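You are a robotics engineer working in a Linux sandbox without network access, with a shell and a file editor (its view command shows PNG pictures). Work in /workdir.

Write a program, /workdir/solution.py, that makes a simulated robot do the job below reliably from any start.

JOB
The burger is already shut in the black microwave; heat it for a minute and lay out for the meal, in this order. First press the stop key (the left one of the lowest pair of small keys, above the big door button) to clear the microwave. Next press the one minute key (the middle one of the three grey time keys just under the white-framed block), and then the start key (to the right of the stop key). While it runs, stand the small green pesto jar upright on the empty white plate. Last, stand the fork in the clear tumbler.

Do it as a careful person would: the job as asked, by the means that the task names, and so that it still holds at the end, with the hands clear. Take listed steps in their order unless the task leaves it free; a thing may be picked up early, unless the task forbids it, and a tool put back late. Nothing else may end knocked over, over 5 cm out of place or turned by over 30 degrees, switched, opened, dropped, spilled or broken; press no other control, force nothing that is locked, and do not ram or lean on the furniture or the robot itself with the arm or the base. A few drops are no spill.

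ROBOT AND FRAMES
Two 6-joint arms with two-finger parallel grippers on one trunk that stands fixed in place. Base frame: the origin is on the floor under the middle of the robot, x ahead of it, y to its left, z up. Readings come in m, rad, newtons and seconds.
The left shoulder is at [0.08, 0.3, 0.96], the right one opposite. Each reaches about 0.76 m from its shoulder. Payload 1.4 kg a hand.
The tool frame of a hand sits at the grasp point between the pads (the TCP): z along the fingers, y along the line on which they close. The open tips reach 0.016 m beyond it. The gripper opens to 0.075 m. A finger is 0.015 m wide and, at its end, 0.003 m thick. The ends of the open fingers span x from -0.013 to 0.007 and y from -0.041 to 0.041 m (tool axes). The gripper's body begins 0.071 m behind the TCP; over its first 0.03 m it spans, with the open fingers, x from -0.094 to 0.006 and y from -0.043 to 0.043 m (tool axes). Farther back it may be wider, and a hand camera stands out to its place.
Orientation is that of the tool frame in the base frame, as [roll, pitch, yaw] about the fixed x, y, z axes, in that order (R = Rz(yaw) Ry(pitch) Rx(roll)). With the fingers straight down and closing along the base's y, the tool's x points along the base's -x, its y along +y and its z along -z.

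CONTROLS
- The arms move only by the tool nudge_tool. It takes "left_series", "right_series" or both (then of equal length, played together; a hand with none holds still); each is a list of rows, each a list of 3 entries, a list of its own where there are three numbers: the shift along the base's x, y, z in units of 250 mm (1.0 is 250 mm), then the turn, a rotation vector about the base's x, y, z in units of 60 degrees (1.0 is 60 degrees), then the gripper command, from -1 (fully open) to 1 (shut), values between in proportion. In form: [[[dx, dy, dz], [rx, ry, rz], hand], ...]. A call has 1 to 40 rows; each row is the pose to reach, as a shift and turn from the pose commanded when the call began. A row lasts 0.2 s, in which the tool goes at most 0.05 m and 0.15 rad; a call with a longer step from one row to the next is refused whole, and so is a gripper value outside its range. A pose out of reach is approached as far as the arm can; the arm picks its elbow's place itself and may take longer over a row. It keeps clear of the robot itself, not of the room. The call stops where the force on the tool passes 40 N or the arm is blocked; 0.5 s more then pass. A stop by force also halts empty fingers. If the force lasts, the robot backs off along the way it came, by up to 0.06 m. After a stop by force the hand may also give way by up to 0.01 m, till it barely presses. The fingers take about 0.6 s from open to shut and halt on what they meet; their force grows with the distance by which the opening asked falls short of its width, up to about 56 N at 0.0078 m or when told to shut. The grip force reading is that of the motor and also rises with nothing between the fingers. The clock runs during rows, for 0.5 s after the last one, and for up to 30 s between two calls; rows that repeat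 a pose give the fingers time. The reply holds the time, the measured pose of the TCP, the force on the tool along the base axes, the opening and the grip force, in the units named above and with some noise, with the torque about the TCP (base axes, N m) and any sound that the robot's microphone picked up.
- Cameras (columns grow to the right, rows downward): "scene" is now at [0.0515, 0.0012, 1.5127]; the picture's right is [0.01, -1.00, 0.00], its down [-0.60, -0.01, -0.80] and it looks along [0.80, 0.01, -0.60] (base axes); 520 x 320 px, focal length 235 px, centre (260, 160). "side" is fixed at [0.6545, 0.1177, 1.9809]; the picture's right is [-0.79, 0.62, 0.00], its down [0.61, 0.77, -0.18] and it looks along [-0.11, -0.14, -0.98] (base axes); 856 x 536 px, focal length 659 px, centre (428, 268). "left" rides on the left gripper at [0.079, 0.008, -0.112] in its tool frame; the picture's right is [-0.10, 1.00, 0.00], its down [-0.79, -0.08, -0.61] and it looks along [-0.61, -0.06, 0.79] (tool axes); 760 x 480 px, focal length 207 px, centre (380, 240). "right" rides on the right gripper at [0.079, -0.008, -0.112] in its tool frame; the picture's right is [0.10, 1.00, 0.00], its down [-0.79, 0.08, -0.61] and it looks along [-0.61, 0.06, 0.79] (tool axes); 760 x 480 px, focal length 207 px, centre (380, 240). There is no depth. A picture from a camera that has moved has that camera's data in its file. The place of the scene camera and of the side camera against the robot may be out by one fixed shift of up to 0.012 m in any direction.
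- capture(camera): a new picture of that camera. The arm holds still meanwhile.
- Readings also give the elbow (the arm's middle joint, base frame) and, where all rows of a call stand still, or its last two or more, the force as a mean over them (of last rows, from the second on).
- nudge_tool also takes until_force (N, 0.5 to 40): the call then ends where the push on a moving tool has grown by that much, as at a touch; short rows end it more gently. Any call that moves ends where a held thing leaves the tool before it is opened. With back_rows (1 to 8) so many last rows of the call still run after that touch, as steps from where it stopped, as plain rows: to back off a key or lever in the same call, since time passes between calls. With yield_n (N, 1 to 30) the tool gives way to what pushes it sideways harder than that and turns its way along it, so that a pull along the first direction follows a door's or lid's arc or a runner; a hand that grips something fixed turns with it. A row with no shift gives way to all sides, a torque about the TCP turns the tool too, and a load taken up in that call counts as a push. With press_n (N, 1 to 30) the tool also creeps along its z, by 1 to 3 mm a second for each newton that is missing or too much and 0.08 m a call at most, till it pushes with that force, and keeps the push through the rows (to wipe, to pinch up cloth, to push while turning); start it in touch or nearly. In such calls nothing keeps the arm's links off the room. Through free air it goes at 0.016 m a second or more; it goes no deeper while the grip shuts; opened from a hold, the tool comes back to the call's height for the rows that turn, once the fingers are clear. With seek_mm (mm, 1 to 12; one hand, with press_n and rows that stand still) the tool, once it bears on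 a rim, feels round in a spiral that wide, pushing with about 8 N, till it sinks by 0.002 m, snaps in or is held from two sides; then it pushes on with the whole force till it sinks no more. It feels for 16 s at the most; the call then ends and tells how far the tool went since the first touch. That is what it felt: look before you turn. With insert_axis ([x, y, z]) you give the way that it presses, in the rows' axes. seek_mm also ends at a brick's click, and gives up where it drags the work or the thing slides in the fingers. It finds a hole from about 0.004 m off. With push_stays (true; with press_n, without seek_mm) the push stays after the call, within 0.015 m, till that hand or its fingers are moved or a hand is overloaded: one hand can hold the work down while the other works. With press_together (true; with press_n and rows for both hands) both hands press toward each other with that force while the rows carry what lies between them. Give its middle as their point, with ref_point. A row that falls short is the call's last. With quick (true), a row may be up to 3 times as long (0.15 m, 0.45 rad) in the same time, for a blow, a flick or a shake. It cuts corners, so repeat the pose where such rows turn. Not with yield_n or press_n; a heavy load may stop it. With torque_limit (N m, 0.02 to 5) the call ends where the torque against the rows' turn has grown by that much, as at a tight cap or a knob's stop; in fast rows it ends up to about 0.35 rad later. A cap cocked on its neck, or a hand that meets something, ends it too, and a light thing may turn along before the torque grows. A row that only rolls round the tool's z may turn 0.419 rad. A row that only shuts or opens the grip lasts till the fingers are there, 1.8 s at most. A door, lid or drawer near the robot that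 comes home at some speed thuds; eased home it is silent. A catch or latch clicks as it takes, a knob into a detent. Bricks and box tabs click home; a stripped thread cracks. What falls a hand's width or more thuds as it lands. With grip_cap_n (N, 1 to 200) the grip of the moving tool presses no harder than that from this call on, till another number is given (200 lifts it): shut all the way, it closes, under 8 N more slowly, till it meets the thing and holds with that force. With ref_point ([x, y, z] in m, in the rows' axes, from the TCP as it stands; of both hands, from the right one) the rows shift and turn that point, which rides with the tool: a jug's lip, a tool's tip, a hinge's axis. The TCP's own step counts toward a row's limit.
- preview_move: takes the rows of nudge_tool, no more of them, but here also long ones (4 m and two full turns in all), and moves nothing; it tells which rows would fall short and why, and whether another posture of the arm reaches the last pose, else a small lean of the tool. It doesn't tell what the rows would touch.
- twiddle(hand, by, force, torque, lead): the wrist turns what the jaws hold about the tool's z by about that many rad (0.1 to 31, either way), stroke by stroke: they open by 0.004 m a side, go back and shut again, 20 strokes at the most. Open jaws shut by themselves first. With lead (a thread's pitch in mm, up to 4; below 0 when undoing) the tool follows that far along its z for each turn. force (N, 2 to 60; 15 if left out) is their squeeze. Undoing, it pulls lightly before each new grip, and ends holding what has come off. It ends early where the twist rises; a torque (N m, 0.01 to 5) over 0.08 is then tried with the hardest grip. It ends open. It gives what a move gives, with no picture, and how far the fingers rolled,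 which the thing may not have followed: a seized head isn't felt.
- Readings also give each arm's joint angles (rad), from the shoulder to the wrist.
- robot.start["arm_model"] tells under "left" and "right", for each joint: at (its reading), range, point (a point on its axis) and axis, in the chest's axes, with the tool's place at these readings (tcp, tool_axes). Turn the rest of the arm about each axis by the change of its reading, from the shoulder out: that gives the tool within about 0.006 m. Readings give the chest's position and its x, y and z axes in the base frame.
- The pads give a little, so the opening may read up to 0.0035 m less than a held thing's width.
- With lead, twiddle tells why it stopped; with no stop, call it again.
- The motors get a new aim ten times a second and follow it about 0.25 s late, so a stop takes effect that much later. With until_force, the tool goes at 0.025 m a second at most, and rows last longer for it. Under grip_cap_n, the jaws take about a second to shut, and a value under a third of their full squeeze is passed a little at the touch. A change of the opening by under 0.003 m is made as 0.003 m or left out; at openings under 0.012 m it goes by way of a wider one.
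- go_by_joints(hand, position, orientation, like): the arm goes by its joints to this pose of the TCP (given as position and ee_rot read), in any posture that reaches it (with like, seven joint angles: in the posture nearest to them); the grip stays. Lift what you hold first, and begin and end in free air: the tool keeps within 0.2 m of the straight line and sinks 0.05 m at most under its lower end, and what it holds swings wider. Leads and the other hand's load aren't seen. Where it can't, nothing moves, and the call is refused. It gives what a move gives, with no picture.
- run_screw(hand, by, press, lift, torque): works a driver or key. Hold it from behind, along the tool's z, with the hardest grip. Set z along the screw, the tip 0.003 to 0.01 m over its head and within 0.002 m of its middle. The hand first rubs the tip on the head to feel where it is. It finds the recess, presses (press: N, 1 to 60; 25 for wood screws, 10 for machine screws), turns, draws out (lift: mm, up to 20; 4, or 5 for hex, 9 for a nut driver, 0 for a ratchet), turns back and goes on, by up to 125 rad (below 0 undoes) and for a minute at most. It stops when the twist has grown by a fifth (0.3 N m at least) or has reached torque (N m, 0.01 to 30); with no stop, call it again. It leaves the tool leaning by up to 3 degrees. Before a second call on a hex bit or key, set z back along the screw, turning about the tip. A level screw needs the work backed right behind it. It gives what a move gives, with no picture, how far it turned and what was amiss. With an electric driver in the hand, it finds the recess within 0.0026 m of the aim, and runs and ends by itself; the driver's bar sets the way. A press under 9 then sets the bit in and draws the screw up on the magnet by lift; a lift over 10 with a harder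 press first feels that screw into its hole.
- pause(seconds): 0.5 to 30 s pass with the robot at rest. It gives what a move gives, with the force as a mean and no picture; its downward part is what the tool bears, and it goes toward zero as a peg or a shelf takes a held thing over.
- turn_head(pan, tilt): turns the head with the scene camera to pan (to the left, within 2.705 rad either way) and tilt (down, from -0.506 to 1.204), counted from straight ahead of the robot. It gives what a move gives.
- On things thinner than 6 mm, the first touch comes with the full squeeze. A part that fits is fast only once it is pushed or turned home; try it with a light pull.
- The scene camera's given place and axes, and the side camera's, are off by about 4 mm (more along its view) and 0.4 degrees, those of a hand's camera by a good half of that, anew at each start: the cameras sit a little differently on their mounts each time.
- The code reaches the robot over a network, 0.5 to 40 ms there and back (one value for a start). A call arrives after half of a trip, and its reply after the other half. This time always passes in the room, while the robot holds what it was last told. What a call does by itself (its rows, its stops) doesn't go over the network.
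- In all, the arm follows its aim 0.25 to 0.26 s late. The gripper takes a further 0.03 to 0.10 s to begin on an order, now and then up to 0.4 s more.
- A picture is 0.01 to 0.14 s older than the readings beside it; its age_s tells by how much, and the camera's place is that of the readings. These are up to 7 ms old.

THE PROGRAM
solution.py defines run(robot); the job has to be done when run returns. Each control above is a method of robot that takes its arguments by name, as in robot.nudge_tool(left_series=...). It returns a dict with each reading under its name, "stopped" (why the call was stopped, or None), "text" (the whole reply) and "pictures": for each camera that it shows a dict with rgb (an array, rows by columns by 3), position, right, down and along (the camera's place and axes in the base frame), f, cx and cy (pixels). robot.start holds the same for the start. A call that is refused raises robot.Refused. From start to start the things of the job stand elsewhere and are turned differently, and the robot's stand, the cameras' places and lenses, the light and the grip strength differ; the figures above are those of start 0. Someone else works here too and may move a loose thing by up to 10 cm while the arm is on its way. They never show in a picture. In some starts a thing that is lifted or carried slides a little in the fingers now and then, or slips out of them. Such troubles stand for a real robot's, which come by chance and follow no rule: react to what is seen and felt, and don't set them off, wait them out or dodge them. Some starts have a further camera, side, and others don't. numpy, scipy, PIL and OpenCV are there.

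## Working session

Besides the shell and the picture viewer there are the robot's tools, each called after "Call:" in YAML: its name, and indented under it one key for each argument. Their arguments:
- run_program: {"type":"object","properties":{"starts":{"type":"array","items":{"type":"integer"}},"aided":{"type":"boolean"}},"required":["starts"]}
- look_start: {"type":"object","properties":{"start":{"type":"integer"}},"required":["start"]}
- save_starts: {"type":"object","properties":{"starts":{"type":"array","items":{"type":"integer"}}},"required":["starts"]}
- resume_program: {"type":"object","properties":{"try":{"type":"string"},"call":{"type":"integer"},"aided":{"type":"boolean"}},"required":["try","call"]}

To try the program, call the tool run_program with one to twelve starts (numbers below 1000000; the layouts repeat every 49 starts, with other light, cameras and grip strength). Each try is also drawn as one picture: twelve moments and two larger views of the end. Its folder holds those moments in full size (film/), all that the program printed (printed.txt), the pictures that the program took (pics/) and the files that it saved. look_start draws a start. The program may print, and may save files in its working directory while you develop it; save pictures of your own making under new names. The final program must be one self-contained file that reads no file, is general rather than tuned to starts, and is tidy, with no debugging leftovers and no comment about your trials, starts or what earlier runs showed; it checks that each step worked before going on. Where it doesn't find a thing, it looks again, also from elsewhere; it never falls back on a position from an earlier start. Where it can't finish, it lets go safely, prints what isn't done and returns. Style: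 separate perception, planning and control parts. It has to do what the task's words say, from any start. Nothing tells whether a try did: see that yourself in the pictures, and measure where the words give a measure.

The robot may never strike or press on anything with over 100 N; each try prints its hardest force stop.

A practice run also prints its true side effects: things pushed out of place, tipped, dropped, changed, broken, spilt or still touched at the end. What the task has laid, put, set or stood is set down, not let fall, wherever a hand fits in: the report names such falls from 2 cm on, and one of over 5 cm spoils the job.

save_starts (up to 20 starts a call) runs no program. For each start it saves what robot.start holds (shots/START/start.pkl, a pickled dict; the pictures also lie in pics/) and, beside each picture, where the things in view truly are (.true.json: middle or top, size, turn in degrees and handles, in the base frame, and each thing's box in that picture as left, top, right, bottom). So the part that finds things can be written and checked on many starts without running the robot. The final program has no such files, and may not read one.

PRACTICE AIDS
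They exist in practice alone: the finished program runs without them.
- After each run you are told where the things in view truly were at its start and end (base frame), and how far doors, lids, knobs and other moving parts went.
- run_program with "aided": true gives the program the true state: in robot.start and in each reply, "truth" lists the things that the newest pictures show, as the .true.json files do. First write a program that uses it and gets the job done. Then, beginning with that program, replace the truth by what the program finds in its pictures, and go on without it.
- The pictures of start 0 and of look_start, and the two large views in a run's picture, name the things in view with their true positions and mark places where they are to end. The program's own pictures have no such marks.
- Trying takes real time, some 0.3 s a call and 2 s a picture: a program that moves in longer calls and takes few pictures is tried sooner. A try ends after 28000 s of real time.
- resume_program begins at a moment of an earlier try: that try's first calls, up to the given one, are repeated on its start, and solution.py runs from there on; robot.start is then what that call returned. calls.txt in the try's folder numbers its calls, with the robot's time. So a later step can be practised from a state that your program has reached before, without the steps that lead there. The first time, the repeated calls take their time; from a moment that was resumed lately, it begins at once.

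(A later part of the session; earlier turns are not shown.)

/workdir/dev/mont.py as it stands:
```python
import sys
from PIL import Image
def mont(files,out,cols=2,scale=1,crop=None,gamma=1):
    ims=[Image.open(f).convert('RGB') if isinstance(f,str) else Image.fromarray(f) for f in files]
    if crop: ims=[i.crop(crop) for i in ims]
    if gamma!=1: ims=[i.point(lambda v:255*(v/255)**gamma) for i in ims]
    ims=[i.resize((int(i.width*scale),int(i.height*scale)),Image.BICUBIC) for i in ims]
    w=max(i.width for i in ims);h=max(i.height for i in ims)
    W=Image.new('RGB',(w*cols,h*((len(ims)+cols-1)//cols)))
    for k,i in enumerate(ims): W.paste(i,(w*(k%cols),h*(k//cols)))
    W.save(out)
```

```bash
cd /workdir && cat src/d_plan.py
```

```text
# ======================================================================================
# Planning
# ======================================================================================

class Failure(Exception):
    """A step can't be done."""


class Kinematics:
    """One arm's six moving joints, for reach checks and for paths that are straight in the joints."""
    JOINTS = [0, 1, 3, 4, 5, 6]

    def __init__(self, start, side):
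        model, chest = start["arm_model"][side], np.array(start["chest position"])
        self.zero, self.limits, points, axes = (np.array(model[key], float)[self.JOINTS] for key in ("at", "range", "point", "axis"))
        self.points, self.axes = points + chest, axes / np.linalg.norm(axes, axis=1, keepdims=True)
        self.tool = Pose(model["tcp"] + chest, Rotation.from_matrix(np.array(model["tool_axes"]).T).as_matrix())

    def forward(self, angles):
        """For rows of joint angles: the TCP, the tool axes, and the joints' points and axes."""
        turned, shift, points, axes = np.tile(np.eye(3), (len(angles), 1, 1)), np.zeros((len(angles), 3)), [], []
        for point, axis, change in zip(self.points, self.axes, (angles - self.zero).T):
            points.append(turned @ point + shift)
            axes.append(turned @ axis)
            turned = turned @ turn(np.outer(change, axis))
            shift = points[-1] - turned @ point
        return turned @ self.tool.position + shift, turned @ self.tool.axes, np.stack(points, 1), np.stack(axes, 1)

    def solve(self, poses):
        """Joint angles for each pose, and whether they reach it with some play left."""
        positions, orientations = (np.array(part) for part in zip(*poses))
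        angles = np.tile([0, 0.3, 1.6, 0.3, 1.57, 0], (len(poses), 1))
        for _ in range(25):
            tcp, tool, points, axes = self.forward(angles)
            error = np.c_[positions - tcp, 0.2 * turn_between(tool, orientations)]
            rates = np.concatenate([np.cross(axes, tcp[:, None] - points), 0.2 * axes], 2)
            step = np.linalg.solve(rates @ rates.transpose(0, 2, 1) + 1e-4 * np.eye(6), rates @ error[..., None])[..., 0]
            step /= np.maximum(1, 2 * np.abs(step).max(axis=1, keepdims=True))
            angles = np.clip(angles + step, *self.limits.T)
        play = np.minimum(angles - self.limits[:, 0], self.limits[:, 1] - angles).min(axis=1)
        return angles, (np.linalg.norm(error, axis=1) < 1e-3) & (play > 0.06) & (angles[:, 2] > 0.5)

    def reaches(self, choices):
        """For each choice, a list of poses, whether all of them are in reach."""
        return self.solve([pose for poses in choices for pose in poses])[1].reshape(len(choices), -1).all(axis=1)

    def heading_to(self, place):
        return heading_of(place - self.points[0])

    def swing(self, start, end):
        ends = self.solve([start, end])[0]
        for count in range(1, 80):
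            positions, axes = self.forward(np.linspace(*ends, count + 1))[:2]
            positions[0], axes[0] = start
            if (np.linalg.norm(np.diff(positions, axis=0), axis=1).max() < 0.045
                    and np.linalg.norm(turn_between(axes[:-1], axes[1:]), axis=1).max() < 0.14):
                break
        return list(map(Pose, positions[1:], axes[1:]))


def straight(start, *stops, step=0.04):
    """Poses along straight lines from the start through the stops."""
    path = []
    for begin, end in zip((start, *stops), stops):
        shift, turning = end.position - begin.position, turn_between(begin.axes, end.axes)
        count = int(np.ceil(max(np.linalg.norm(shift) / step, np.linalg.norm(turning) / 0.14, 1)))
        path += [Pose(begin.position + shift * part, turn(turning * part) @ begin.axes) for part in np.arange(1, count + 1) / count]
    return path


def hand_points(opening):
    """Points on the outside of the fingers, the gripper's body, the camera and the wrist."""
    fingers = [(x, side * (500 * opening + out), z) for side in (-1, 1)
               for x, out, z in ((0, 4, 16), (5, 12, -17), (-25, 12, -17), (6, 22, -55), (-30, 22, -55), (-65, 22, -60))]
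    body = list(product((-94, -60, -27, 6), (-43, 0, 43), (-71, -101)))
    camera = list(product((35, 65, 95), (-20, 20), (-98, -126)))
    wrist = [(-44 + x, y, z) for x, y, _ in arc(38, 0, 7) for z in (-150, -200)]
    return np.array(fingers + body + camera + wrist) / 1000


class Obstacle(NamedTuple):
    foot: np.ndarray
    radius: float
    height: float


def clearance(poses, opening, obstacles):
    points = np.vstack([pose.carry(hand_points(opening)) for pose in poses])
    return min(np.maximum(apart(points, foot) - radius, points[:, 2] - foot[2] - height).min() for foot, radius, height in obstacles)


def cheapest(kinematics, choices, what):
    """Of (cost, poses, plan) choices, the plan of the cheapest whose poses are all in reach."""
    choices = sorted(choices, key=lambda choice: choice[0])
    for first in range(0, len(choices), 40):
        batch = choices[first:first + 40]
        reached = kinematics.reaches([poses for _, poses, _ in batch])
        if reached.any():
            return batch[reached.argmax()][2]
    raise Failure(f"{what} is out of reach")


def crowding(gap):
    """The cost of passing this close to something."""
    return 3000 * max(0.0, 0.025 - gap)


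def key_axes(panel):
    """The camera beside the fingers, the hand turned away from the wall and raised off the counter."""
    return tool_axes(heading_of(panel.axes[2]) - 16, 20, 95)


def tip_pose(point, axes):
    return Pose(point - axes @ KEY_TIP, axes)


KEY_TIP = np.array([0.002, 0.0, 0.0165])
JAR_GRIP_HEIGHT = 0.050
JAR_GRIP_DEPTH = 0.008      # the jar's axis lies this far behind the TCP
FORK_OPENING = 0.032


def jar_pose(foot, axes):
    return Pose(foot + JAR_GRIP_HEIGHT * UP + JAR_GRIP_DEPTH * axes[:, 2], axes)


def jar_overlook(foot, axes):
    return jar_pose(foot, axes).backed(0.13).shifted(0.045 * UP)


def plan_jar_grip(kinematics, jar, plate, obstacles):
    """Tool axes with which the jar can be both taken and stood on the plate."""
    choices = []
    for pitch, swerve, short in product((30, 35, 40, 45, 50, 60), (0, -15, 15, -30, 30), (0, 0.025)):
        axes = tool_axes(kinematics.heading_to(jar) + swerve, pitch)
        heading = kinematics.heading_to(plate)
        poses = [jar_pose(jar, axes), jar_overlook(jar, axes), jar_pose(jar, axes).backed(0.09),
                 jar_pose(plate + 0.035 * UP - short * level(heading), tool_axes(heading, pitch))]
        cost = abs(pitch - 36) + abs(swerve) + 400 * short + crowding(clearance(poses[:3], FULL_OPENING, obstacles))
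        choices.append((cost, poses, axes))
    return cheapest(kinematics, choices, "the jar or the plate")


def plan_set_down(kinematics, grip, foot, plate, obstacles):
    """The pose that stands the jar, taken at `grip` with its foot at `foot`, in the plate's middle."""
    choices, outward = [], kinematics.heading_to(plate)
    for swerve, short in product((0, -15, 15, -30, 30), (0, 0.015, 0.03)):
        turning = turn(np.radians(outward + swerve - heading_of(grip.axes[:, 2])) * UP)
        spot = at_height(plate - short * level(outward), foot[2] + PLATE_FLOOR)
        pose = Pose(spot + turning @ (grip.position - foot), turning @ grip.axes)
        poses = [pose, pose.shifted(0.03 * UP), pose.backed(0.08)]
        choices.append((abs(swerve) + 600 * short + crowding(clearance(poses, FULL_OPENING, obstacles)), poses, pose))
    return cheapest(kinematics, choices, "the plate")


@dataclass
class ForkGrip:
    """A way to take the fork; the end on the camera's side will go down into the tumbler."""
    tines_down: bool
    tilt: float     # of the fingers, along the fork and away from its lower end
    lean: float     # of the fingers, across the fork

    @property
    def along(self):
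        return -0.033 if self.tines_down else 0.010

    def pose(self, fork):
        """With the fingertips on the counter."""
        low_end = level(fork.heading + (0 if self.tines_down else 180))
        upright = np.c_[low_end, np.cross(-UP, low_end), -UP]
        axes = upright @ Rotation.from_euler("XY", [self.lean, -self.tilt], degrees=True).as_matrix()
        spot = fork.place + self.along * level(fork.heading) + 0.007 * UP
        return Pose(spot - (FINGERTIP - 0.007 / -axes[2, 2]) * axes[:, 2], axes)

    def overlook(self, fork, distance, outward=None):
        """Drawn back so that the camera sees all of the fork; with a heading, raised toward it for reach."""
        pose = self.pose(fork)
        if outward is not None:
            pose = Pose(pose.position, turn(np.radians(12) * level(outward - 90)) @ pose.axes)
        pose = pose.backed(distance)
        x, _, z = ((fork_spine(fork) - pose.position) @ pose.axes).T
        return pose.shifted(max(0.0, (x - 0.2 * z - 0.09).max()) * pose.axes[:, 0])


def plan_fork_grip(kinematics, fork, obstacles):
    choices, outward = [], kinematics.heading_to(fork.place)
    for tines_down, tilt, lean in product((True, False), range(-10, 36, 5), range(-30, 31, 5)):
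        grip = ForkGrip(tines_down, tilt, lean)
        poses = [grip.pose(fork), grip.overlook(fork, 0.045), grip.overlook(fork, 0.12, outward)]
        cost = abs(tilt) + 1.5 * abs(lean) + 5 * (not tines_down) + crowding(clearance(poses, FORK_OPENING, obstacles))
        choices.append((cost, poses, grip))
    return cheapest(kinematics, choices, "the fork")


def fork_spine(fork):
    """Points along the fork's middle, as it lies."""
    return fork.place + np.outer(FORK_SPINE[:, 0], level(fork.heading)) / 1000 + np.outer(FORK_SPINE[:, 2], UP) / 1000


def plan_insertion(kinematics, held, tumbler, obstacles):
    """The pose that stands the fork, whose spine is `held` in tool axes, on the tumbler's floor."""
    run = held[held[:, 0].argmax()] - held[held[:, 0].argmin()]
    tilt = np.degrees(np.arctan2(-run[2], run[0]))
    choices = []
    for pitch, swerve in product(range(-4, 41, 4), (0, -15, 15, -30, 30)):
        axes = tool_axes(kinematics.heading_to(tumbler) + swerve, pitch)
        spine = held @ axes.T
        inside = spine[spine[:, 2] < spine[:, 2].min() + TUMBLER_RIM]
        middle = at_height((inside.min(axis=0) + inside.max(axis=0)) / 2, inside[:, 2].min())
        pose = Pose(tumbler + TUMBLER_FLOOR * UP - middle, axes)
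        poses = [pose, pose.shifted(0.11 * UP), pose.backed(0.07)]
        low = pose.carry(hand_points(0))[:, 2].min() - tumbler[2]
        cost = 0.1 * (pitch + tilt - 15) ** 2 + abs(swerve) + crowding(low - 0.005) + crowding(clearance(poses, 0.05, obstacles))
        choices.append((cost, poses, pose))
    return cheapest(kinematics, choices, "the tumbler")
```

```bash
cd /workdir && cat src/e_control.py && cat dev/spy.py
```

```text
# ======================================================================================
# Control: the robot
# ======================================================================================

class Machine:
    """The robot with its newest readings."""

    def __init__(self, robot):
        self.robot, self.readings = robot, robot.start
        self.left, self.right = Arm(self, "left"), Arm(self, "right")
        self.head = None

    @property
    def clock(self):
        return self.readings["clock"]

    def move(self, paths, **options):
        """Plays a path for each of the given arms; tells whether that ran to its end."""
        length = max(map(len, paths.values()))
        paths = {arm: path + path[-1:] * (length - len(path)) for arm, path in paths.items()}
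        for first in range(0, length, 40):
            series = {f"{arm.side}_series": arm.rows(path[first:first + 40]) for arm, path in paths.items()}
            self.readings = self.robot.nudge_tool(**series, **options)
            for arm, path in paths.items():
                arm.aim = arm.pose if self.readings["stopped"] else path[first:first + 40][-1]
            if self.readings["stopped"]:
                return False
        return True

    def heard(self, sound):
        return any(line.startswith("heard") and sound in line for line in self.readings["text"].splitlines())

    def picture(self, camera):
        return self.robot.capture(camera=camera)["pictures"][camera]

    def look(self, head=(0.0, 0.8)):
        """The head camera's picture with the head at this pan and tilt, less the arms."""
        if head != self.head:
            self.readings, self.head = self.robot.turn_head(pan=head[0], tilt=head[1]), head
        view = View(self.picture("scene"))
        for arm in (self.left, self.right):
            for part in arm.parts():
                view.hide(part)
        return view


class Arm:
    def __init__(self, machine, side):
        self.machine, self.side = machine, side
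        self.kinematics = Kinematics(machine.robot.start, side)
        self.aim = self.pose                    # the commanded pose
        self.opening = FULL_OPENING             # the commanded one
        self.camera_offset = np.zeros(3)

    def reading(self, name):
        return self.machine.readings[f"{self.side}_{name}"]

    @property
    def pose(self):
        return Pose(np.array(self.reading("position")), Rotation.from_euler("xyz", self.reading("ee_rot")).as_matrix())

    @property
    def width(self):
        return self.reading("gripper_width")

    def parts(self):
        """Sets of points that span the gripper, the camera with its stalk, and the forearm."""
        points = self.pose.carry(hand_points(self.width))
        corners = 0.045 * np.vstack([np.eye(3), -np.eye(3)])
        return points[:36], points[36:48], np.vstack([points[48:], self.reading("elbow") + corners])

    def rows(self, path):
        grip = 1 - 2 * self.opening / FULL_OPENING
        return [[((pose.position - self.aim.position) / 0.25).tolist(),
                 (turn_between(self.aim.axes, pose.axes) / np.radians(60)).tolist(), grip] for pose in path]

    def follow(self, path, **options):
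        return self.machine.move({self: path}, **options)

    def go(self, *stops, step=0.04):
        return self.follow(straight(self.aim, *stops, step=step))

    def swing(self, pose):
        return self.follow(self.kinematics.swing(self.aim, pose))

    def shift(self, shift, step=0.04, **options):
        return self.follow(straight(self.aim, self.aim.shifted(shift), step=step), **options)

    def steer(self, pose, step=0.02):
        """Goes to the pose, allowing for the lag with which the soft joints now rest."""
        return self.go(pose.shifted(self.aim.position - self.pose.position), step=step)

    def settle(self, pose, within=0.003):
        for _ in range(2):
            if np.linalg.norm(pose.position - self.pose.position) > within and not self.steer(pose):
                return False
        return True

    def set_fingers(self, opening):
        self.opening = opening
        return self.follow([self.aim] * 2)

    def finger_look(self, picture):
        return (picture, *self.pose, self.width)

    def look(self):
        picture, pose = dict(self.machine.picture(self.side)), self.pose
        picture["position"] = picture["position"] + pose.axes @ self.camera_offset
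        return hand_view(picture, *pose, self.width)


# ======================================================================================
# Control: the job
# ======================================================================================

PARK = {"left": Pose(np.array([0.16, 0.58, 1.15]), tool_axes(70, 40)),
        "right": Pose(np.array([0.30, -0.33, 1.20]), tool_axes(0, 5))}
HEAD_POSES = [(0.0, 0.8), (-0.35, 0.6), (0.35, 0.85)]
SAFE_HEIGHT = COUNTER + 0.2
ENOUGH = {"jar": 0.42, "plate": 0.45, "tumbler": 0.27, "fork": 0.4}     # least scores that count as seen
SHAPES = {"jar": jar_shape, "plate": plate_shape, "tumbler": tumbler_shape}
SIZES = {"jar": (0.03, 0.1), "plate": (0.1, 0.02), "tumbler": (0.04, TUMBLER_RIM)}


class Job:
    def __init__(self, robot):
        self.machine = Machine(robot)
        self.left, self.right = self.machine.left, self.machine.right
        self.known = {}         # where the head camera last saw each thing
        self.started = None     # when the microwave began to run

    # ---- looking

    def spot(self, view, name, near=None, reach=0.13, z=COUNTER):
        if name == "fork":
            sighting = find_fork(view, self.known["tumbler"].place, near, reach, z)
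        else:
            sighting = find_round(view, SHAPES[name], near, reach, z)
        return sighting if sighting.score >= ENOUGH[name] else None

    def survey(self, name):
        for head in HEAD_POSES:
            sighting = self.spot(self.machine.look(head), name)
            if sighting:
                self.known[name] = sighting
                return sighting
        raise Failure(f"the {name} is not to be seen")

    def glance(self, name):
        """Brings the thing's place up to date, if the head camera sees it past the arms."""
        sighting = self.spot(self.machine.look(), name, self.known[name].place)
        self.known[name] = sighting or self.known[name]
        return sighting

    def obstacles(self, *names):
        return [Obstacle(at_height(self.known[name].place, COUNTER), *SIZES[name]) for name in names]

    # ---- getting ready

    def park(self, *arms):
        self.machine.move({arm: arm.kinematics.swing(arm.aim, PARK[arm.side]) for arm in arms})

    def get_ready(self):
        arms, start = (self.left, self.right), self.machine.robot.start
        looks = {arm: [arm.finger_look(start["pictures"][arm.side])] for arm in arms}
        self.machine.move({arm: straight(arm.aim, arm.aim.shifted(max(0.0, 1.025 - arm.aim.position[2]) * UP)) for arm in arms})
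        self.park(*arms)
        for arm in arms:
            arm.camera_offset = camera_offset(looks[arm] + [arm.finger_look(self.machine.picture(arm.side))])[0]
        for name in ("plate", "jar", "tumbler"):
            self.survey(name)

    # ---- the microwave

    def see_panel(self):
        panel = track_panel(self.right.look(), self.panel)
        if panel.score < 0.4:
            raise Failure("the microwave's keys are not to be seen")
        self.panel = panel
        return panel

    def face_panel(self):
        for head in HEAD_POSES:
            self.panel = find_panel(self.machine.look(head))
            if self.panel and self.panel.score > 0.35:
                break
        else:
            raise Failure("the microwave's panel is not to be seen")
        arm = self.right
        arm.opening = 0.0
        heading = arm.kinematics.heading_to(self.panel.origin)
        arm.swing(tip_pose(self.panel.origin - 0.14 * level(heading) + 0.05 * UP, tool_axes(heading - 20, 20, 95)))
        self.key_axes = key_axes(self.see_panel())

    def tip_on_panel(self):
        return self.panel.locate(self.right.pose.carry(KEY_TIP))

    def press(self, key):
        """Creeps up to the key under the hand camera's eye and backs off at its click."""
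        arm, target = self.right, np.array(KEYS[key])
        arm.go(tip_pose(self.panel.point(*target, -45), self.key_axes))
        pushed = 0.0
        for _ in range(30):
            self.see_panel()
            tip = self.tip_on_panel()
            miss, gap = target - tip[:2], -tip[2]
            if gap < 5 and (np.abs(miss) > (7, 5)).any() or pushed > 9:
                break
            ahead = max(1.3, 0.45 * (gap - 1))
            pushed += ahead * (gap < 1.5)
            sideways = miss * (0.9 if gap > 8 else 0.5 if gap > 2.5 else 0)
            arm.shift(np.r_[sideways, ahead] @ self.panel.axes / 1000, step=0.01)
            if self.machine.heard("click"):
                break
        clicked = self.machine.heard("click")
        arm.shift(-0.04 * self.panel.axes[2] + 0.016 * UP)
        return clicked

    def display(self):
        view = self.right.look()
        return read_display(view, track_panel(view, self.panel))

    def start_microwave(self):
        self.face_panel()
        for key in KEYS:
            if not self.press(key):
                raise Failure(f"the {key} key did not click")
            self.started = self.machine.clock
            self.display()
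        self.right.go(tip_pose(self.panel.point(0, -10, -60), self.key_axes))

    # ---- the jar

    def take_jar(self, arm):
        jar, plate = self.known["jar"].place, self.known["plate"].place
        arm.opening = FULL_OPENING
        for _ in range(4):
            axes = plan_jar_grip(arm.kinematics, jar, plate, self.obstacles("plate", "tumbler"))
            arm.swing(jar_overlook(jar, axes))
            for distance in (0.095, 0.055, 0.0):
                seen = self.spot(arm.look(), "jar", jar, 0.13 if distance > 0.09 else 0.025)
                if not seen or apart(seen.place, jar) > 0.04:
                    break
                jar = seen.place
                arm.steer(jar_pose(jar, axes).backed(distance))
            else:
                arm.settle(jar_pose(jar, axes))
                arm.set_fingers(0.0)
                return jar
            if distance < 0.09:
                arm.go(jar_overlook(jar, axes))
            jar = seen.place if seen else jar
        raise Failure("the jar could not be taken")

    def stand_jar(self):
        arm = self.right
        foot = self.take_jar(arm)
        grip = arm.pose
        arm.steer(grip.shifted(0.035 * UP))
        arm.settle(grip.shifted(0.035 * UP))
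        self.glance("plate")
        pose = plan_set_down(arm.kinematics, grip, foot, self.known["plate"].place, self.obstacles("tumbler"))
        arm.steer(pose.shifted(0.026 * UP), step=0.025)
        self.glance("plate")
        arm.shift(-0.04 * UP, step=0.004, until_force=8)
        arm.set_fingers(FULL_OPENING)
        arm.go(pose.backed(0.08), pose.backed(0.12).shifted(0.06 * UP))
        self.spot(arm.look(), "jar", self.known["plate"].place, z=COUNTER + PLATE_FLOOR)
        self.park(arm)
        self.known["jar"] = self.spot(self.machine.look(), "jar", self.known["plate"].place, z=COUNTER + PLATE_FLOOR)

    # ---- the fork

    def stand_fork(self):
        arm = self.left
        self.survey("tumbler")
        fork = self.survey("fork")
        grip = plan_fork_grip(arm.kinematics, fork, self.obstacles("tumbler", "jar", "plate"))
        arm.opening = FORK_OPENING
        high = Pose(at_height(fork.place, SAFE_HEIGHT + 0.02) - 0.06 * level(arm.kinematics.heading_to(fork.place)),
                    tool_axes(arm.kinematics.heading_to(fork.place), 55))
        arm.swing(high)
        fork = self.spot(arm.look(), "fork", fork.place)
        grip = plan_fork_grip(arm.kinematics, fork, self.obstacles("tumbler", "jar", "plate"))
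        arm.swing(grip.overlook(fork, 0.12, arm.kinematics.heading_to(fork.place)))
        fork = self.spot(arm.look(), "fork", fork.place)
        arm.steer(grip.overlook(fork, 0.045))
        fork = self.spot(arm.look(), "fork", fork.place)
        arm.steer(grip.pose(fork).backed(0.015))
        self.spot(arm.look(), "fork", fork.place)
        arm.shift(0.03 * arm.pose.axes[:, 2], step=0.003, until_force=8)
        arm.set_fingers(0.0)
        arm.look()
        pose = grip.pose(fork)
        held = (fork_spine(fork) - pose.position) @ pose.axes
        arm.go(grip.overlook(fork, 0.12, arm.kinematics.heading_to(fork.place)))
        arm.look()
        tumbler = self.known["tumbler"].place
        heading = arm.kinematics.heading_to(tumbler)
        arm.swing(Pose(tumbler + 0.23 * UP - 0.05 * level(heading), tool_axes(heading, 48)))
        tumbler = self.spot(arm.look(), "tumbler", tumbler).place
        pose = plan_insertion(arm.kinematics, held, tumbler, self.obstacles("jar", "plate"))
        arm.swing(pose.shifted(0.11 * UP))
        arm.settle(pose.shifted(0.105 * UP))
        self.glance("tumbler")
        arm.look()
        arm.steer(pose.shifted(0.06 * UP))
        arm.steer(pose.shifted(0.02 * UP))
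        arm.shift(-0.03 * UP, step=0.004, until_force=8)
        self.glance("tumbler")
        arm.set_fingers(0.05)
        arm.go(pose.backed(0.08), pose.backed(0.12).shifted(0.08 * UP))
        arm.look()
        self.park(arm)
        self.machine.look()


def run(robot):
    job = Job(robot)
    job.get_ready()
    job.start_microwave()
    job.stand_jar()
    job.stand_fork()


# ---------------- dev only
import pickle as _pickle, time as _time, traceback as _tb, sys as _sys
_LOG = []; _OUT = []; _T = {}
def _say(*a): _OUT.append(' '.join(str(x) for x in a))
def _v(x, k=1000, f='%.0f'): return '(' + ' '.join(f % (k * y) for y in x) + ')'
class _Spy:
    def __init__(s, r): s._r = r; s.start = r.start; s.Refused = r.Refused; s.last = r.start; s._t(r.start)
    def _t(s, r):
        for x in r.get('truth') or []:
            if x['name'] in ('green pesto jar', 'side plate', 'tumbler', 'fork'):
                o = _T.get(x['name'])
                if o and np.linalg.norm(np.subtract(o['centre'], x['centre'])) > .004: _say('   TRUE', x['name'], _v(x['centre']), 'yaw', x.get('yaw'), 'tilt', x.get('tilt'))
                if not o or np.linalg.norm(np.subtract(o['centre'], x['centre'])) > .004: _T[x['name']] = x
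    def __getattr__(s, n):
        def call(**k):
            r = getattr(s._r, n)(**k)
            fr = _sys._getframe(1); names = []
            while fr and len(names) < 9: names.append(fr.f_code.co_name); fr = fr.f_back
            tag = '/'.join([x for x in names[::-1] if x not in ('move', 'follow', 'run', '_run', 'picture') and not x.startswith('<')][-2:])
            if n == 'capture':
                s._t(r); _LOG.append(dict(tag=tag, cam=k['camera'], pic=r['pictures'][k['camera']], truth=dict(_T), last={a: b for a, b in s.last.items() if a not in ('pictures', 'truth')}, line=len(_OUT)))
            else:
                s.last = r
                extra = [l[:150] for l in r['text'].split('\n') if l and not l.startswith(('left_', 'right_', 'chest', 'head ', 'clock', 'right joints', 'left joints'))]
                o = '%.1f %s' % (r['clock'], tag)
                for h in ('left', 'right'):
                    if h + '_series' in k:
                        o += ' %s n%d d%s p%s F%s w%.0f' % (h[0].upper(), len(k[h + '_series']), _v(k[h + '_series'][-1][0], 250, '%.1f'), _v(r[h + '_position'], 1000, '%.1f'), _v(r[h + '_wrist_force'], 1), 1000 * r[h + '_gripper_width'])
                _say(o, *extra)
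            return r
        return call
def _wrap(name, show):
    f = globals()[name]
    def g(*a, **k):
        r = f(*a, **k); _say('   #%d' % (len(_LOG) - 1), name, show(r, *a, **k)); return r
    globals()[name] = g
def _sight(r, n):
    t = _T.get(n); e = '' if not t else ' err' + _v(r.place[:2] - t['centre'][:2]) + (' %.0f' % ((r.heading - t['yaw'] + 180) % 360 - 180) if n == 'fork' else '')
    _LOG[-1].setdefault('seen', []).append((n, r.place, r.heading, r.score))
    return '%s %s %.2f %s%s%s' % (_LOG[-1]['cam'], n[-7:], r.score, _v(r.place), ' h%.0f' % r.heading if n == 'fork' else '', e)
_wrap('find_round', lambda r, v, m, *a, **k: _sight(r, {'jar_shape': 'green pesto jar', 'plate_shape': 'side plate', 'tumbler_shape': 'tumbler'}[m.__name__]))
_wrap('find_fork', lambda r, *a, **k: _sight(r, 'fork'))
_wrap('read_display', lambda r, *a: repr(r))
_wrap('camera_offset', lambda r, *a: '%s %.2f' % (_v(r[0], 1000, '%.1f'), r[1]))
_wrap('plan_fork_grip', lambda r, *a: str(r))
_wrap('track_panel', lambda r, v, p: '%.2f tip%s' % (r.score, _v(r.locate(Pose(np.array(_S.last['right_position']), Rotation.from_euler('xyz', _S.last['right_ee_rot']).as_matrix()).carry(KEY_TIP)), 1, '%.1f')))
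for _n in [n for n in globals() if n.startswith('dev_') or n in ('find_held_fork', 'find_standing_fork', 'find_lying_jar')]: _wrap(_n, lambda r, *a, **k: str(r))
_run = run
def run(robot):
    global _S
    _S = _Spy(robot); _LOG.clear(); _OUT.clear(); _T.clear(); _S._t(robot.start)
    np.set_printoptions(precision=3, suppress=True, linewidth=200)
    try: _run(_S)
    except Exception: _say(_tb.format_exc()); print(_tb.format_exc()[-300:])
    _pickle.dump(_LOG, open('log.pkl', 'wb')); open('log.txt', 'w').write('\n'.join(_OUT) + '\n')
```

```bash
cd /workdir && cat src/c_panel.py && cat dev/show.py && cat runs/007_start0/log.txt
```

```text
# ======================================================================================
# Perception: the microwave's panel
# ======================================================================================

# Places on the panel are in mm: to the right of and down from the one minute key.
KEYS = {"stop": (-20.4, 69.8), "one minute": (0.0, -0.7), "start": (19.2, 69.4)}
DISPLAY_HEIGHT = 0.23       # over the counter
DIGITS = [(-13.1, -83.7), (-5.6, -83.7), (4.8, -83.7), (12.2, -83.7)]
SEGMENTS = np.array([(0.4, -4.6), (2.5, -2.3), (2.1, 2.3), (-0.4, 4.6), (-2.5, 2.3), (-2.1, -2.3), (0, 0)])
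GLYPHS = {" ": "", "0": "abcdef", "1": "bc", "2": "abdeg", "3": "abcdg", "4": "bcfg", "5": "acdfg", "6": "acdefg",
          "7": "abc", "8": "abcdefg", "9": "abcdfg", "E": "adefg", "n": "ceg", "d": "bcdeg", "P": "abefg"}
PANEL_SPAN = (-40, -106, 40, 98)
PANEL_PATCHES = np.array([(u, v) for u in (-20, 20) for v in (-88, -68, -46, -27, -8, 24, 52, 72)])
PANEL_BOXES = [     # left, top, right, bottom, shade
    (-31.8, -97.3, 31.6, -69.6, 65), (-24.4, -92.4, 24, -73.8, 28),                         # display
    (-31.6, -62.6, 32, -47, 65), (-24, -58, -12, -51.4, 90), (12, -58, 27, -51.4, 90),      # top keys
    (-31.7, -41.7, 32, -11.6, 180), (-30.1, -40.1, 30.4, -13.2, 32),                        # white-framed block
    (-31, -27.4, 31, -25.8, 150), (-10, -28, 10, -25.2, 100),
    (-27, -36.4, -13, -33, 90), (-5, -38, 6, -31, 75), (16, -38, 25, -31, 75),
    (-28, -22.5, -12, -15, 75), (-5, -22.5, 5, -15, 75), (16, -22.5, 26, -15, 75),
    (-31.6, -8, 31.6, 21.8, 65), (-26.5, -3, -15, 0.8, 100), (-4.5, -3, 5, 0.8, 100),       # time and power keys
    (15.5, -3, 27, 0.8, 100), (-11.5, 12.5, 12, 16.5, 100),
    (-32.4, 26.6, 31, 56.6, 65), (-26.5, 47.4, -6.5, 51, 95), (7.5, 47.4, 26.5, 51, 95),    # lower keys
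    (-32.4, 62.2, -8.4, 77.4, 160), (-30.8, 63.8, -10, 75.8, 35), (-25, 65.4, -15.6, 74.2, 75),     # stop
    (7.2, 61.8, 31.2, 77, 160), (8.8, 63.4, 29.5, 75.2, 35), (12, 65, 26, 73.8, 75),        # start
    (16, 81.8, 30.5, 92.2, 85)]


@dataclass
class Panel:
    origin: np.ndarray
    axes: np.ndarray        # rows: right, down, inward
    score: float = 0.0

    def point(self, u, v, depth=0.0):
        return self.origin + np.stack(np.broadcast_arrays(u, v, depth), -1) @ self.axes / 1000

    def locate(self, point):
        return 1000 * self.axes @ (point - self.origin)


def upright_panel(origin, heading):
    return Panel(origin, np.array([level(heading - 90), -UP, level(heading)]))


def panel_grid(step, pad=0):
    left, top, right, bottom = PANEL_SPAN
    return np.meshgrid(np.arange(left - pad, right + pad + 1e-6, step), np.arange(top - pad, bottom + pad + 1e-6, step))


def even_contrast(image, fine, coarse):
    detail = blur(image, fine) - blur(image, coarse)
    return detail / np.sqrt(blur(detail ** 2, 2 * coarse) + 9)


@cache
def panel_drawing(step, fine, coarse):
    u, v = panel_grid(step)
    drawing = np.full(u.shape, 20, np.float32)
    for left, top, right, bottom, shade in PANEL_BOXES:
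        across = ramp(np.minimum(u - left, right - u), -step / 2, step / 2)
        drawing += (shade - drawing) * across * ramp(np.minimum(v - top, bottom - v), -step / 2, step / 2)
    return even_contrast(drawing, fine, coarse)


def best_match(image, template):
    """Where the template fits best, to a fraction of a pixel, and how well."""
    scores = cv2.matchTemplate(image, template, cv2.TM_CCOEFF_NORMED)
    row, column = np.unravel_index(scores.argmax(), scores.shape)
    place = np.array([column, row], float)
    if 0 < row < scores.shape[0] - 1 and 0 < column < scores.shape[1] - 1:
        for axis, (a, b, c) in enumerate((scores[row, column - 1:column + 2], scores[row - 1:row + 2, column])):
            place[axis] += (a - c) / (2 * (a - 2 * b + c) - 1e-9)
    return place, float(scores[row, column])


def search_panel(view, guesses, pad):
    """The best of these guesses, each slid within its own plane by up to `pad` mm."""
    step, grey, found = 2.0, blur(view.grey, 0.6), []
    for guess in guesses:
        face = even_contrast(view.sample(grey, guess.point(*panel_grid(step, pad))), 1, 4)
        place, score = best_match(face, panel_drawing(step, 1, 4))
        found.append(Panel(guess.point(*(place * step - pad)), guess.axes, score))
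    return max(found, key=lambda panel: panel.score)


def find_panel(view):
    """The panel from afar, under its glowing display; None if there is no such glow."""
    red, green, blue = np.moveaxis(view.rgb, 2, 0)
    glow = (green > 1.4 * blue + 10) & (green > red) & (green > 80) & (cv2.medianBlur(view.rgb.astype(np.uint8), 15)[..., 1] < 80)
    guesses = []
    for pixel in cv2.connectedComponentsWithStats(cv2.dilate(glow.astype(np.uint8), np.ones((3, 5))))[3][1:]:
        ray = view.ray(pixel)
        origin = view.position + ray * (COUNTER + DISPLAY_HEIGHT - view.position[2]) / ray[2] + DIGITS[0][1] / 1000 * UP
        if ray[2] < 0 and apart(origin, view.position) < 1.05:
            guesses += [upright_panel(origin, heading_of(ray) + slant) for slant in (-25, 0, 25)]
    return search_panel(view, guesses, 16) if guesses else None


def refine_panel(view, panel):
    """Fits all six degrees of freedom to the places where the panel's patches show from near."""
    step, half = 0.5, 32
    drawing = panel_drawing(step, 2, 10)
    for pad in (6, 2):
        face = even_contrast(view.sample(view.grey, panel.point(*panel_grid(step, pad))), 1.5, 10)
        wide = half + 2 * int(pad / step)
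        matches = [best_match(face[y - half:y + wide, x - half:x + wide], drawing[y - half:y + half, x - half:x + half])
                   for x, y in ((PANEL_PATCHES - PANEL_SPAN[:2]) / step).astype(int)]
        pixels = view.project(panel.point(*(PANEL_PATCHES + [place * step - pad for place, _ in matches]).T))
        weights = ramp(np.array([score for _, score in matches]), 0.35, 0.75)

        def moved(change, start=panel):
            return Panel(start.origin + change[:3] / 1000, start.axes @ turn(change[3:] / 100).T)

        def misfit(change):
            errors = view.project(moved(change).point(*PANEL_PATCHES.T)) - pixels
            return np.r_[(errors * weights[:, None]).ravel(), 0.01 * change]

        panel = moved(least_squares(misfit, np.zeros(6), loss="cauchy", f_scale=0.7).x)
        fitting = np.linalg.norm(view.project(panel.point(*PANEL_PATCHES.T)) - pixels, axis=1) < 1.5
        panel.score = float(np.mean(weights * fitting))
    return panel


def track_panel(view, panel):
    """The panel in a hand's picture, from a place that may be a few centimetres and degrees off."""
    fit = refine_panel(view, panel)
    if fit.score < 0.7:
        heading = heading_of(panel.axes[2])
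        guesses = [upright_panel(panel.point(0, 0, depth), heading + slant)
                   for depth in range(-48, 49, 12) for slant in (-24, -12, 0, 12, 24)]
        found = refine_panel(view, refine_panel(view, search_panel(view, guesses, 60)))
        fit = max(fit, found, key=lambda candidate: candidate.score)
    return fit


def read_display(view, panel):
    """The four characters that the display shows, without the colon."""
    lit = np.array([[segment in segments for segment in "abcdefg"] for segments in GLYPHS.values()])
    shifts = np.stack(np.meshgrid(*[np.linspace(-1.2, 1.2, 9)] * 2), -1).reshape(-1, 1, 2)
    spots = shifts + (np.array(DIGITS)[:, None] + SEGMENTS).reshape(-1, 2)
    glow = view.sample(view.rgb[..., 1] - 0.7 * view.rgb[..., 2], panel.point(spots[..., 0], spots[..., 1]))
    glow = ramp(glow, np.percentile(glow, 5), np.percentile(glow, 98) + 1).reshape(-1, 4, 1, 7)
    errors = ((glow - lit) ** 2).sum(axis=3)
    best = errors[errors.min(axis=2).sum(axis=1).argmin()]
    return "".join(list(GLYPHS)[index] for index in best.argmin(axis=1))


import sys,pickle,glob; sys.path[:0]=['/workdir','/workdir/dev']
import numpy as np,cv2
exec(''.join(open(f).read() for f in sorted(glob.glob('/workdir/src/*.py'))))
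from mont import mont
def rundir(r):
    a,b=r.split(':'); return glob.glob(f'/workdir/runs/{int(a):03d}_start{b}')[0]
_c={}
def log(r):
    if r not in _c: _c.clear(); _c[r]=pickle.load(open(rundir(r)+'/log.pkl','rb'))
    return _c[r]
def pose(l,h): return Pose(np.array(l['last'][h+'_position']),Rotation.from_euler('xyz',l['last'][h+'_ee_rot']).as_matrix())
def mkview(l,r=None):
    if l['cam'] in('scene','side'):
        v=View(l['pic'])
        for h in('left','right'):
            a=Arm.__new__(Arm); a.side=h; a.machine=type('M',(),dict(readings=l['last']))
            for p in a.parts(): v.hide(p)
        return v
    h=l['cam']; p=dict(l['pic']); P=pose(l,h)
    if r:
        import re
        o=re.findall(r'camera_offset \((.*?)\)',open(rundir(r)+'/log.txt').read())[h=='right']
        p['position']=p['position']+P.axes@np.array(o.split(),float)/1000
    return hand_view(p,*P,l['last'][h+'_gripper_width'])
def image(l,r=None,mask=False):
    v=mkview(l,r); im=(255*(v.rgb/255)**.75).astype(np.uint8)
    if mask: im[v.free<.5,2]=160
    for n,p,h,sc in l.get('seen',[]):
        sh=fork_shape() if n=='fork' else {'g':jar_shape,'s':plate_shape,'t':tumbler_shape}[n[0]](apart(p,v.position))
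        for q in v.project(p+sh[0][0].points[::2]@turn(np.radians(h)*UP).T):
            if abs(q).max()<2000: cv2.circle(im,tuple(q.round().astype(int)),0,(255,0,0),-1)
    if l['cam']=='scene': im=cv2.resize(im[40:290,60:456],(760,480),interpolation=cv2.INTER_CUBIC)
    return im
if __name__=='__main__':
    # show.py cols scale run:start i j k run:start i ...
    ims=[]
    for a in sys.argv[3:]:
        if ':' in a: r=a
        else:
            im=image(log(r)[int(a.rstrip('m'))],r,a.endswith('m')); cv2.putText(im,r+' #'+a,(5,470),0,.7,(255,255,0),2); ims.append(im)
    mont(ims,'/workdir/m1.png',int(sys.argv[1]),float(sys.argv[2]))
1.4 _run_code/get_ready L n4 d(0.0 0.0 136.7) p(303.5 297.2 1024.5) F(-4 -0 -4) w75 R n4 d(0.0 0.0 140.5) p(305.5 -302.4 1022.4) F(-2 -1 -3) w75
4.5 get_ready/park L n12 d(-144.5 281.7 125.0) p(160.6 579.5 1147.1) F(0 3 5) w75 R n12 d(-6.0 -27.4 175.0) p(299.6 -330.9 1199.6) F(1 3 -1) w75
   #0 camera_offset (-0.2 2.7 -2.0) 0.86
   #1 camera_offset (-0.6 -0.8 -1.7) 0.92
6.2 survey/look
   #2 find_round scene e plate 0.97 (537 0 900) err(4 -7)
   #3 find_round scene sto jar 0.57 (577 -182 900) err(9 -12)
   #4 find_round scene tumbler 0.40 (550 197 900) err(4 -4)
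10.6 face_panel/swing R n14 d(362.6 13.9 -101.9) p(660.2 -316.6 1095.9) F(-8 -2 -1) w0
   #6 track_panel 0.96 tip(49.9 -47.8 -111.6)
13.0 press/go R n4 d(83.3 42.5 -122.7) p(745.6 -275.1 980.4) F(-13 -1 -0) w0
   #7 track_panel 0.94 tip(-12.0 69.1 -39.6)
14.2 press/shift R n2 d(18.9 1.7 -1.0) p(764.0 -271.0 981.3) F(-12 -3 -1) w0
   #8 track_panel 0.93 tip(-19.1 67.9 -21.9)
15.2 press/shift R n1 d(9.3 -2.0 -1.8) p(773.5 -272.7 978.4) F(-16 -1 -2) w0
   #9 track_panel 0.93 tip(-22.6 70.9 -13.2)
16.1 press/shift R n1 d(4.6 -3.6 1.1) p(778.3 -275.8 980.9) F(-5 -0 -1) w0
   #10 track_panel 0.84 tip(-20.9 68.6 -7.5)
17.1 press/shift R n1 d(2.7 -1.2 -0.6) p(780.5 -277.0 979.7) F(-10 -1 -0) w0
   #11 track_panel 0.88 tip(-20.5 69.5 -5.0)
18.0 press/shift R n1 d(1.7 -0.6 -0.2) p(782.4 -276.9 980.0) F(-16 -2 0) w0
   #12 track_panel 0.82 tip(-21.2 69.0 -3.1)
18.9 press/shift R n1 d(1.1 -0.8 -0.4) p(783.8 -278.2 980.6) F(-9 -1 -1) w0
   #13 track_panel 0.81 tip(-20.1 68.8 -1.5)
19.9 press/shift R n1 d(1.2 -0.4 -0.0) p(784.9 -278.3 979.4) F(-9 -2 0) w0
   #14 track_panel 0.81 tip(-20.2 70.1 -0.3)
20.9 press/shift R n1 d(1.2 -0.4 -0.0) p(785.7 -278.4 978.4) F(-10 -1 -2) w0
   #15 track_panel 0.81 tip(-20.4 70.9 0.3)
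21.8 press/shift R n1 d(1.2 -0.4 -0.0) p(786.1 -278.1 977.5) F(-12 -0 0) w0
   #16 track_panel 0.82 tip(-21.0 71.6 0.5)
22.8 press/shift R n1 d(1.2 -0.4 -0.0) p(786.5 -278.2 976.4) F(-11 -1 -0) w0 heard: click
23.7 press/shift R n2 d(-37.9 12.8 16.3) p(752.3 -269.7 979.2) F(10 2 0) w0
   #17 track_panel 0.95 tip(-16.7 72.2 -33.5)
   #17 read_display '1756'
24.9 press/go R n2 d(-13.3 -11.5 62.4) p(739.3 -276.1 1039.9) F(1 -0 -3) w0
   #18 track_panel 0.94 tip(-10.4 11.2 -46.1)
26.3 press/shift R n3 d(16.4 -14.9 11.2) p(752.0 -294.1 1068.7) F(-11 -0 -2) w0
   #19 track_panel 0.94 tip(3.8 -19.2 -29.0)
27.6 press/shift R n3 d(12.7 -1.6 -16.8) p(764.2 -295.0 1051.1) F(-9 -1 -1) w0
   #20 track_panel 0.94 tip(0.9 -1.3 -16.8)
28.6 press/shift R n1 d(7.0 -1.5 -0.6) p(771.8 -297.4 1052.9) F(-13 -1 -3) w0
   #21 track_panel 0.94 tip(1.6 -3.5 -8.7)
29.6 press/shift R n1 d(3.7 0.1 -2.6) p(775.8 -297.8 1049.8) F(-9 -1 -1) w0
   #22 track_panel 0.94 tip(0.7 -0.5 -4.5)
30.4 press/shift R n1 d(1.6 -0.2 0.1) p(777.7 -297.5 1050.2) F(-9 -0 -1) w0
   #23 track_panel 0.94 tip(-0.1 -0.7 -2.6)
31.4 press/shift R n1 d(1.2 -0.5 -0.0) p(778.8 -297.8 1051.0) F(-9 -1 -2) w0
   #24 track_panel 0.94 tip(0.0 -1.5 -1.5)
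32.4 press/shift R n1 d(1.2 -0.4 -0.0) p(779.8 -298.2 1050.8) F(-8 1 -2) w0
   #25 track_panel 0.93 tip(0.0 -1.3 -0.6)
33.4 press/shift R n1 d(1.2 -0.4 -0.0) p(780.6 -298.3 1049.0) F(-16 0 -2) w0
   #26 track_panel 0.94 tip(-0.2 0.0 0.1)
34.3 press/shift R n1 d(1.2 -0.4 -0.0) p(780.9 -298.3 1048.7) F(-8 0 -1) w0 heard: click
35.2 press/shift R n2 d(-37.9 12.8 16.2) p(747.6 -288.0 1047.5) F(10 1 1) w0
   #27 track_panel 0.97 tip(2.0 5.7 -33.6)
   #27 read_display ' 100'
36.5 press/go R n3 d(-16.0 -18.0 -77.4) p(731.4 -303.2 975.4) F(8 1 0) w0
   #28 track_panel 0.84 tip(18.1 75.4 -45.6)
37.8 press/shift R n3 d(18.8 -7.2 5.3) p(747.7 -310.6 994.3) F(-8 -0 0) w0
   #29 track_panel 0.96 tip(20.3 54.2 -28.5)
39.0 press/shift R n2 d(11.8 -3.6 -13.8) p(759.3 -314.9 979.3) F(-12 -1 -0) w0
   #30 track_panel 0.88 tip(21.4 69.5 -15.7)
40.0 press/shift R n1 d(6.9 -0.3 -0.0) p(766.7 -315.0 979.5) F(-12 1 -0) w0
   #31 track_panel 0.85 tip(19.4 69.2 -8.4)
41.0 press/shift R n1 d(3.2 -0.9 -0.2) p(769.8 -316.2 980.0) F(-9 -1 0) w0
   #32 track_panel 0.85 tip(19.7 68.9 -5.3)
41.9 press/shift R n1 d(1.9 -0.4 -0.3) p(772.0 -316.2 979.3) F(-14 -1 -0) w0
   #33 track_panel 0.85 tip(19.0 69.3 -3.2)
42.9 press/shift R n1 d(1.2 -0.5 -0.0) p(773.3 -316.1 979.8) F(-8 -0 0) w0
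   #34 track_panel 0.85 tip(18.5 69.0 -2.0)
43.8 press/shift R n1 d(1.2 -0.4 -0.0) p(774.6 -316.3 979.7) F(-9 -0 -1) w0
   #35 track_panel 0.85 tip(18.5 69.3 -0.5)
44.8 press/shift R n1 d(1.2 -0.4 -0.0) p(774.6 -317.5 980.0) F(-9 0 1) w0
   #36 track_panel 0.85 tip(19.7 68.9 -0.1)
45.7 press/shift R n1 d(1.2 -0.4 -0.0) p(775.3 -317.3 977.4) F(-11 -1 -0) w0
   #37 track_panel 0.85 tip(19.1 71.7 0.2)
46.6 press/shift R n1 d(1.2 -0.4 -0.0) p(775.8 -317.6 976.1) F(-11 0 -1) w0 heard: click
47.5 press/shift R n2 d(-37.9 12.8 16.3) p(741.4 -308.3 979.9) F(12 0 -0) w0
   #38 track_panel 0.89 tip(23.5 71.6 -33.8)
   #38 read_display ' 059'
48.7 start_microwave/go R n2 d(-15.0 30.6 70.3) p(726.8 -278.5 1044.0) F(7 0 -2) w0
52.8 take_jar/swing R n16 d(-246.3 72.2 6.3) p(483.4 -206.2 1066.6) F(-0 1 -0) w75
   #39 find_round right sto jar 0.76 (573 -172 900) err(5 -2)
54.7 steer/go R n4 d(19.8 18.2 -67.1) p(499.6 -187.4 1003.9) F(-1 -1 0) w75
   #40 find_round right sto jar 0.57 (566 -171 894) err(-2 -1)
56.4 steer/go R n3 d(29.1 7.8 -33.0) p(525.3 -179.7 964.5) F(-7 -2 -1) w75
   #41 find_round right sto jar 0.51 (565 -171 894) err(-3 -1)
57.8 steer/go R n3 d(46.2 10.2 -24.9) p(571.0 -168.3 940.5) F(-6 -1 -2) w75
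59.4 take_jar/set_fingers R n2 d(0.0 0.0 0.0) p(571.6 -169.4 940.8) F(-3 -2 0) w60
60.3 steer/go R n2 d(0.0 0.0 35.0) p(561.4 -171.2 946.1) F(-4 -1 -6) w60
61.2 steer/go R n2 d(10.2 1.8 29.7) p(572.4 -169.0 983.5) F(-7 -2 -6) w60
61.9 steer/go R n1 d(-0.8 -0.4 -7.7) p(572.8 -169.4 981.1) F(0 1 -1) w60
   TRUE green pesto jar (570 -172 983) yaw 44.0 tilt 4
   #42 find_round scene e plate 0.97 (537 0 900) err(4 -7)
64.2 steer/go R n8 d(-29.9 173.1 -5.3) p(544.8 -1.9 969.8) F(-11 -6 -6) w60
   TRUE green pesto jar (542 -6 970) yaw 63.0 tilt 5
   #43 find_round scene e plate 0.53 (536 3 900) err(3 -4)
67.1 stand_jar/shift R n11 d(0.0 0.0 -40.0) p(551.3 2.3 949.0) F(0 1 1) w60
69.1 stand_jar/set_fingers R n2 d(0.0 0.0 0.0) p(551.7 1.4 949.1) F(-0 -0 0) w75
70.8 stand_jar/go R n6 d(-94.4 -54.8 127.7) p(460.5 -49.6 1072.8) F(-2 -1 -4) w75
   TRUE green pesto jar (547 -3 949) yaw 63.0 tilt 0
   #44 find_round right sto jar 0.84 (557 -1 910) err(10 2)
74.3 stand_jar/park R n11 d(-160.1 -281.7 120.7) p(298.7 -330.5 1202.7) F(0 -1 4) w75
   #45 find_round scene sto jar 0.61 (554 -9 909) err(7 -6)
   #46 find_round scene tumbler 0.45 (550 197 900) err(4 -4)
   #47 find_fork scene fork 0.61 (528 342 900) h-1 err(5 -4) -1
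   #47 plan_fork_grip ForkGrip(tines_down=False, tilt=10, lean=0)
79.5 stand_fork/swing L n11 d(308.5 -243.4 -30.0) p(467.3 335.9 1118.1) F(-2 1 -3) w32
   #48 find_fork left fork 0.67 (567 351 890) h-1 err(44 5) -1
   #48 plan_fork_grip ForkGrip(tines_down=False, tilt=20, lean=0)
81.8 stand_fork/swing L n3 d(42.1 12.8 -113.1) p(510.6 349.3 1011.9) F(-5 -1 -3) w32
   #49 find_fork left fork 0.79 (522 346 889) h1 err(-1 0) 1
83.9 steer/go L n4 d(-4.4 -3.1 -68.0) p(505.7 347.0 939.4) F(-9 -1 -3) w32
   #50 find_fork left fork 0.41 (497 182 892) h42 err(-26 -164) 42
87.2 steer/go L n9 d(-7.8 -164.1 -18.4) p(497.8 184.6 924.6) F(-8 4 -3) w32
   TRUE tumbler (563 149 946) yaw -114.0 tilt 0
   #51 find_fork left fork 0.43 (477 212 889) h138 err(-46 -134) 138
89.6 stand_fork/shift L n10 d(7.8 6.9 -28.1) p(501.5 184.8 924.3) F(2 -1 1) w32 stopped in row 5 (left hand): the force on the tool changed by as much as was asked; the commanded pose now lies on the row's line, as far along as th
90.8 stand_fork/set_fingers L n2 d(0.0 0.0 0.0) p(500.4 185.2 924.2) F(-0 0 -0) w0
91.9 stand_fork/go L n3 d(-52.3 -20.1 88.3) p(452.4 162.9 1009.8) F(7 -2 3) w0
94.1 stand_fork/swing L n8 d(52.0 42.1 117.4) p(499.9 208.3 1127.2) F(-5 1 -5) w0
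   #54 find_round left tumbler 0.67 (564 151 891) err(1 2)
96.5 stand_fork/swing L n6 d(80.9 -60.9 -18.5) p(584.3 147.2 1105.4) F(7 -2 2) w0
   #55 find_round scene tumbler 0.30 (573 141 900) err(10 -8)
97.8 steer/go L n3 d(-2.2 -1.3 -43.9) p(578.4 145.3 1074.1) F(0 -0 2) w0
98.9 steer/go L n3 d(3.7 0.6 -52.6) p(583.3 144.7 1019.4) F(0 -0 3) w0
101.0 stand_fork/shift L n8 d(0.0 0.0 -30.0) p(583.3 145.7 990.6) F(-2 0 3) w0
   #57 find_round scene tumbler 0.25 (501 128 900) err(-62 -21)
102.5 stand_fork/set_fingers L n2 d(0.0 0.0 0.0) p(583.2 145.0 989.9) F(0 -1 1) w51
104.2 stand_fork/go L n6 d(-115.5 34.2 113.2) p(466.4 179.5 1090.5) F(-4 1 -4) w51
107.8 stand_fork/park L n15 d(-308.2 400.4 51.8) p(158.1 581.2 1147.4) F(1 -0 -2) w51
```

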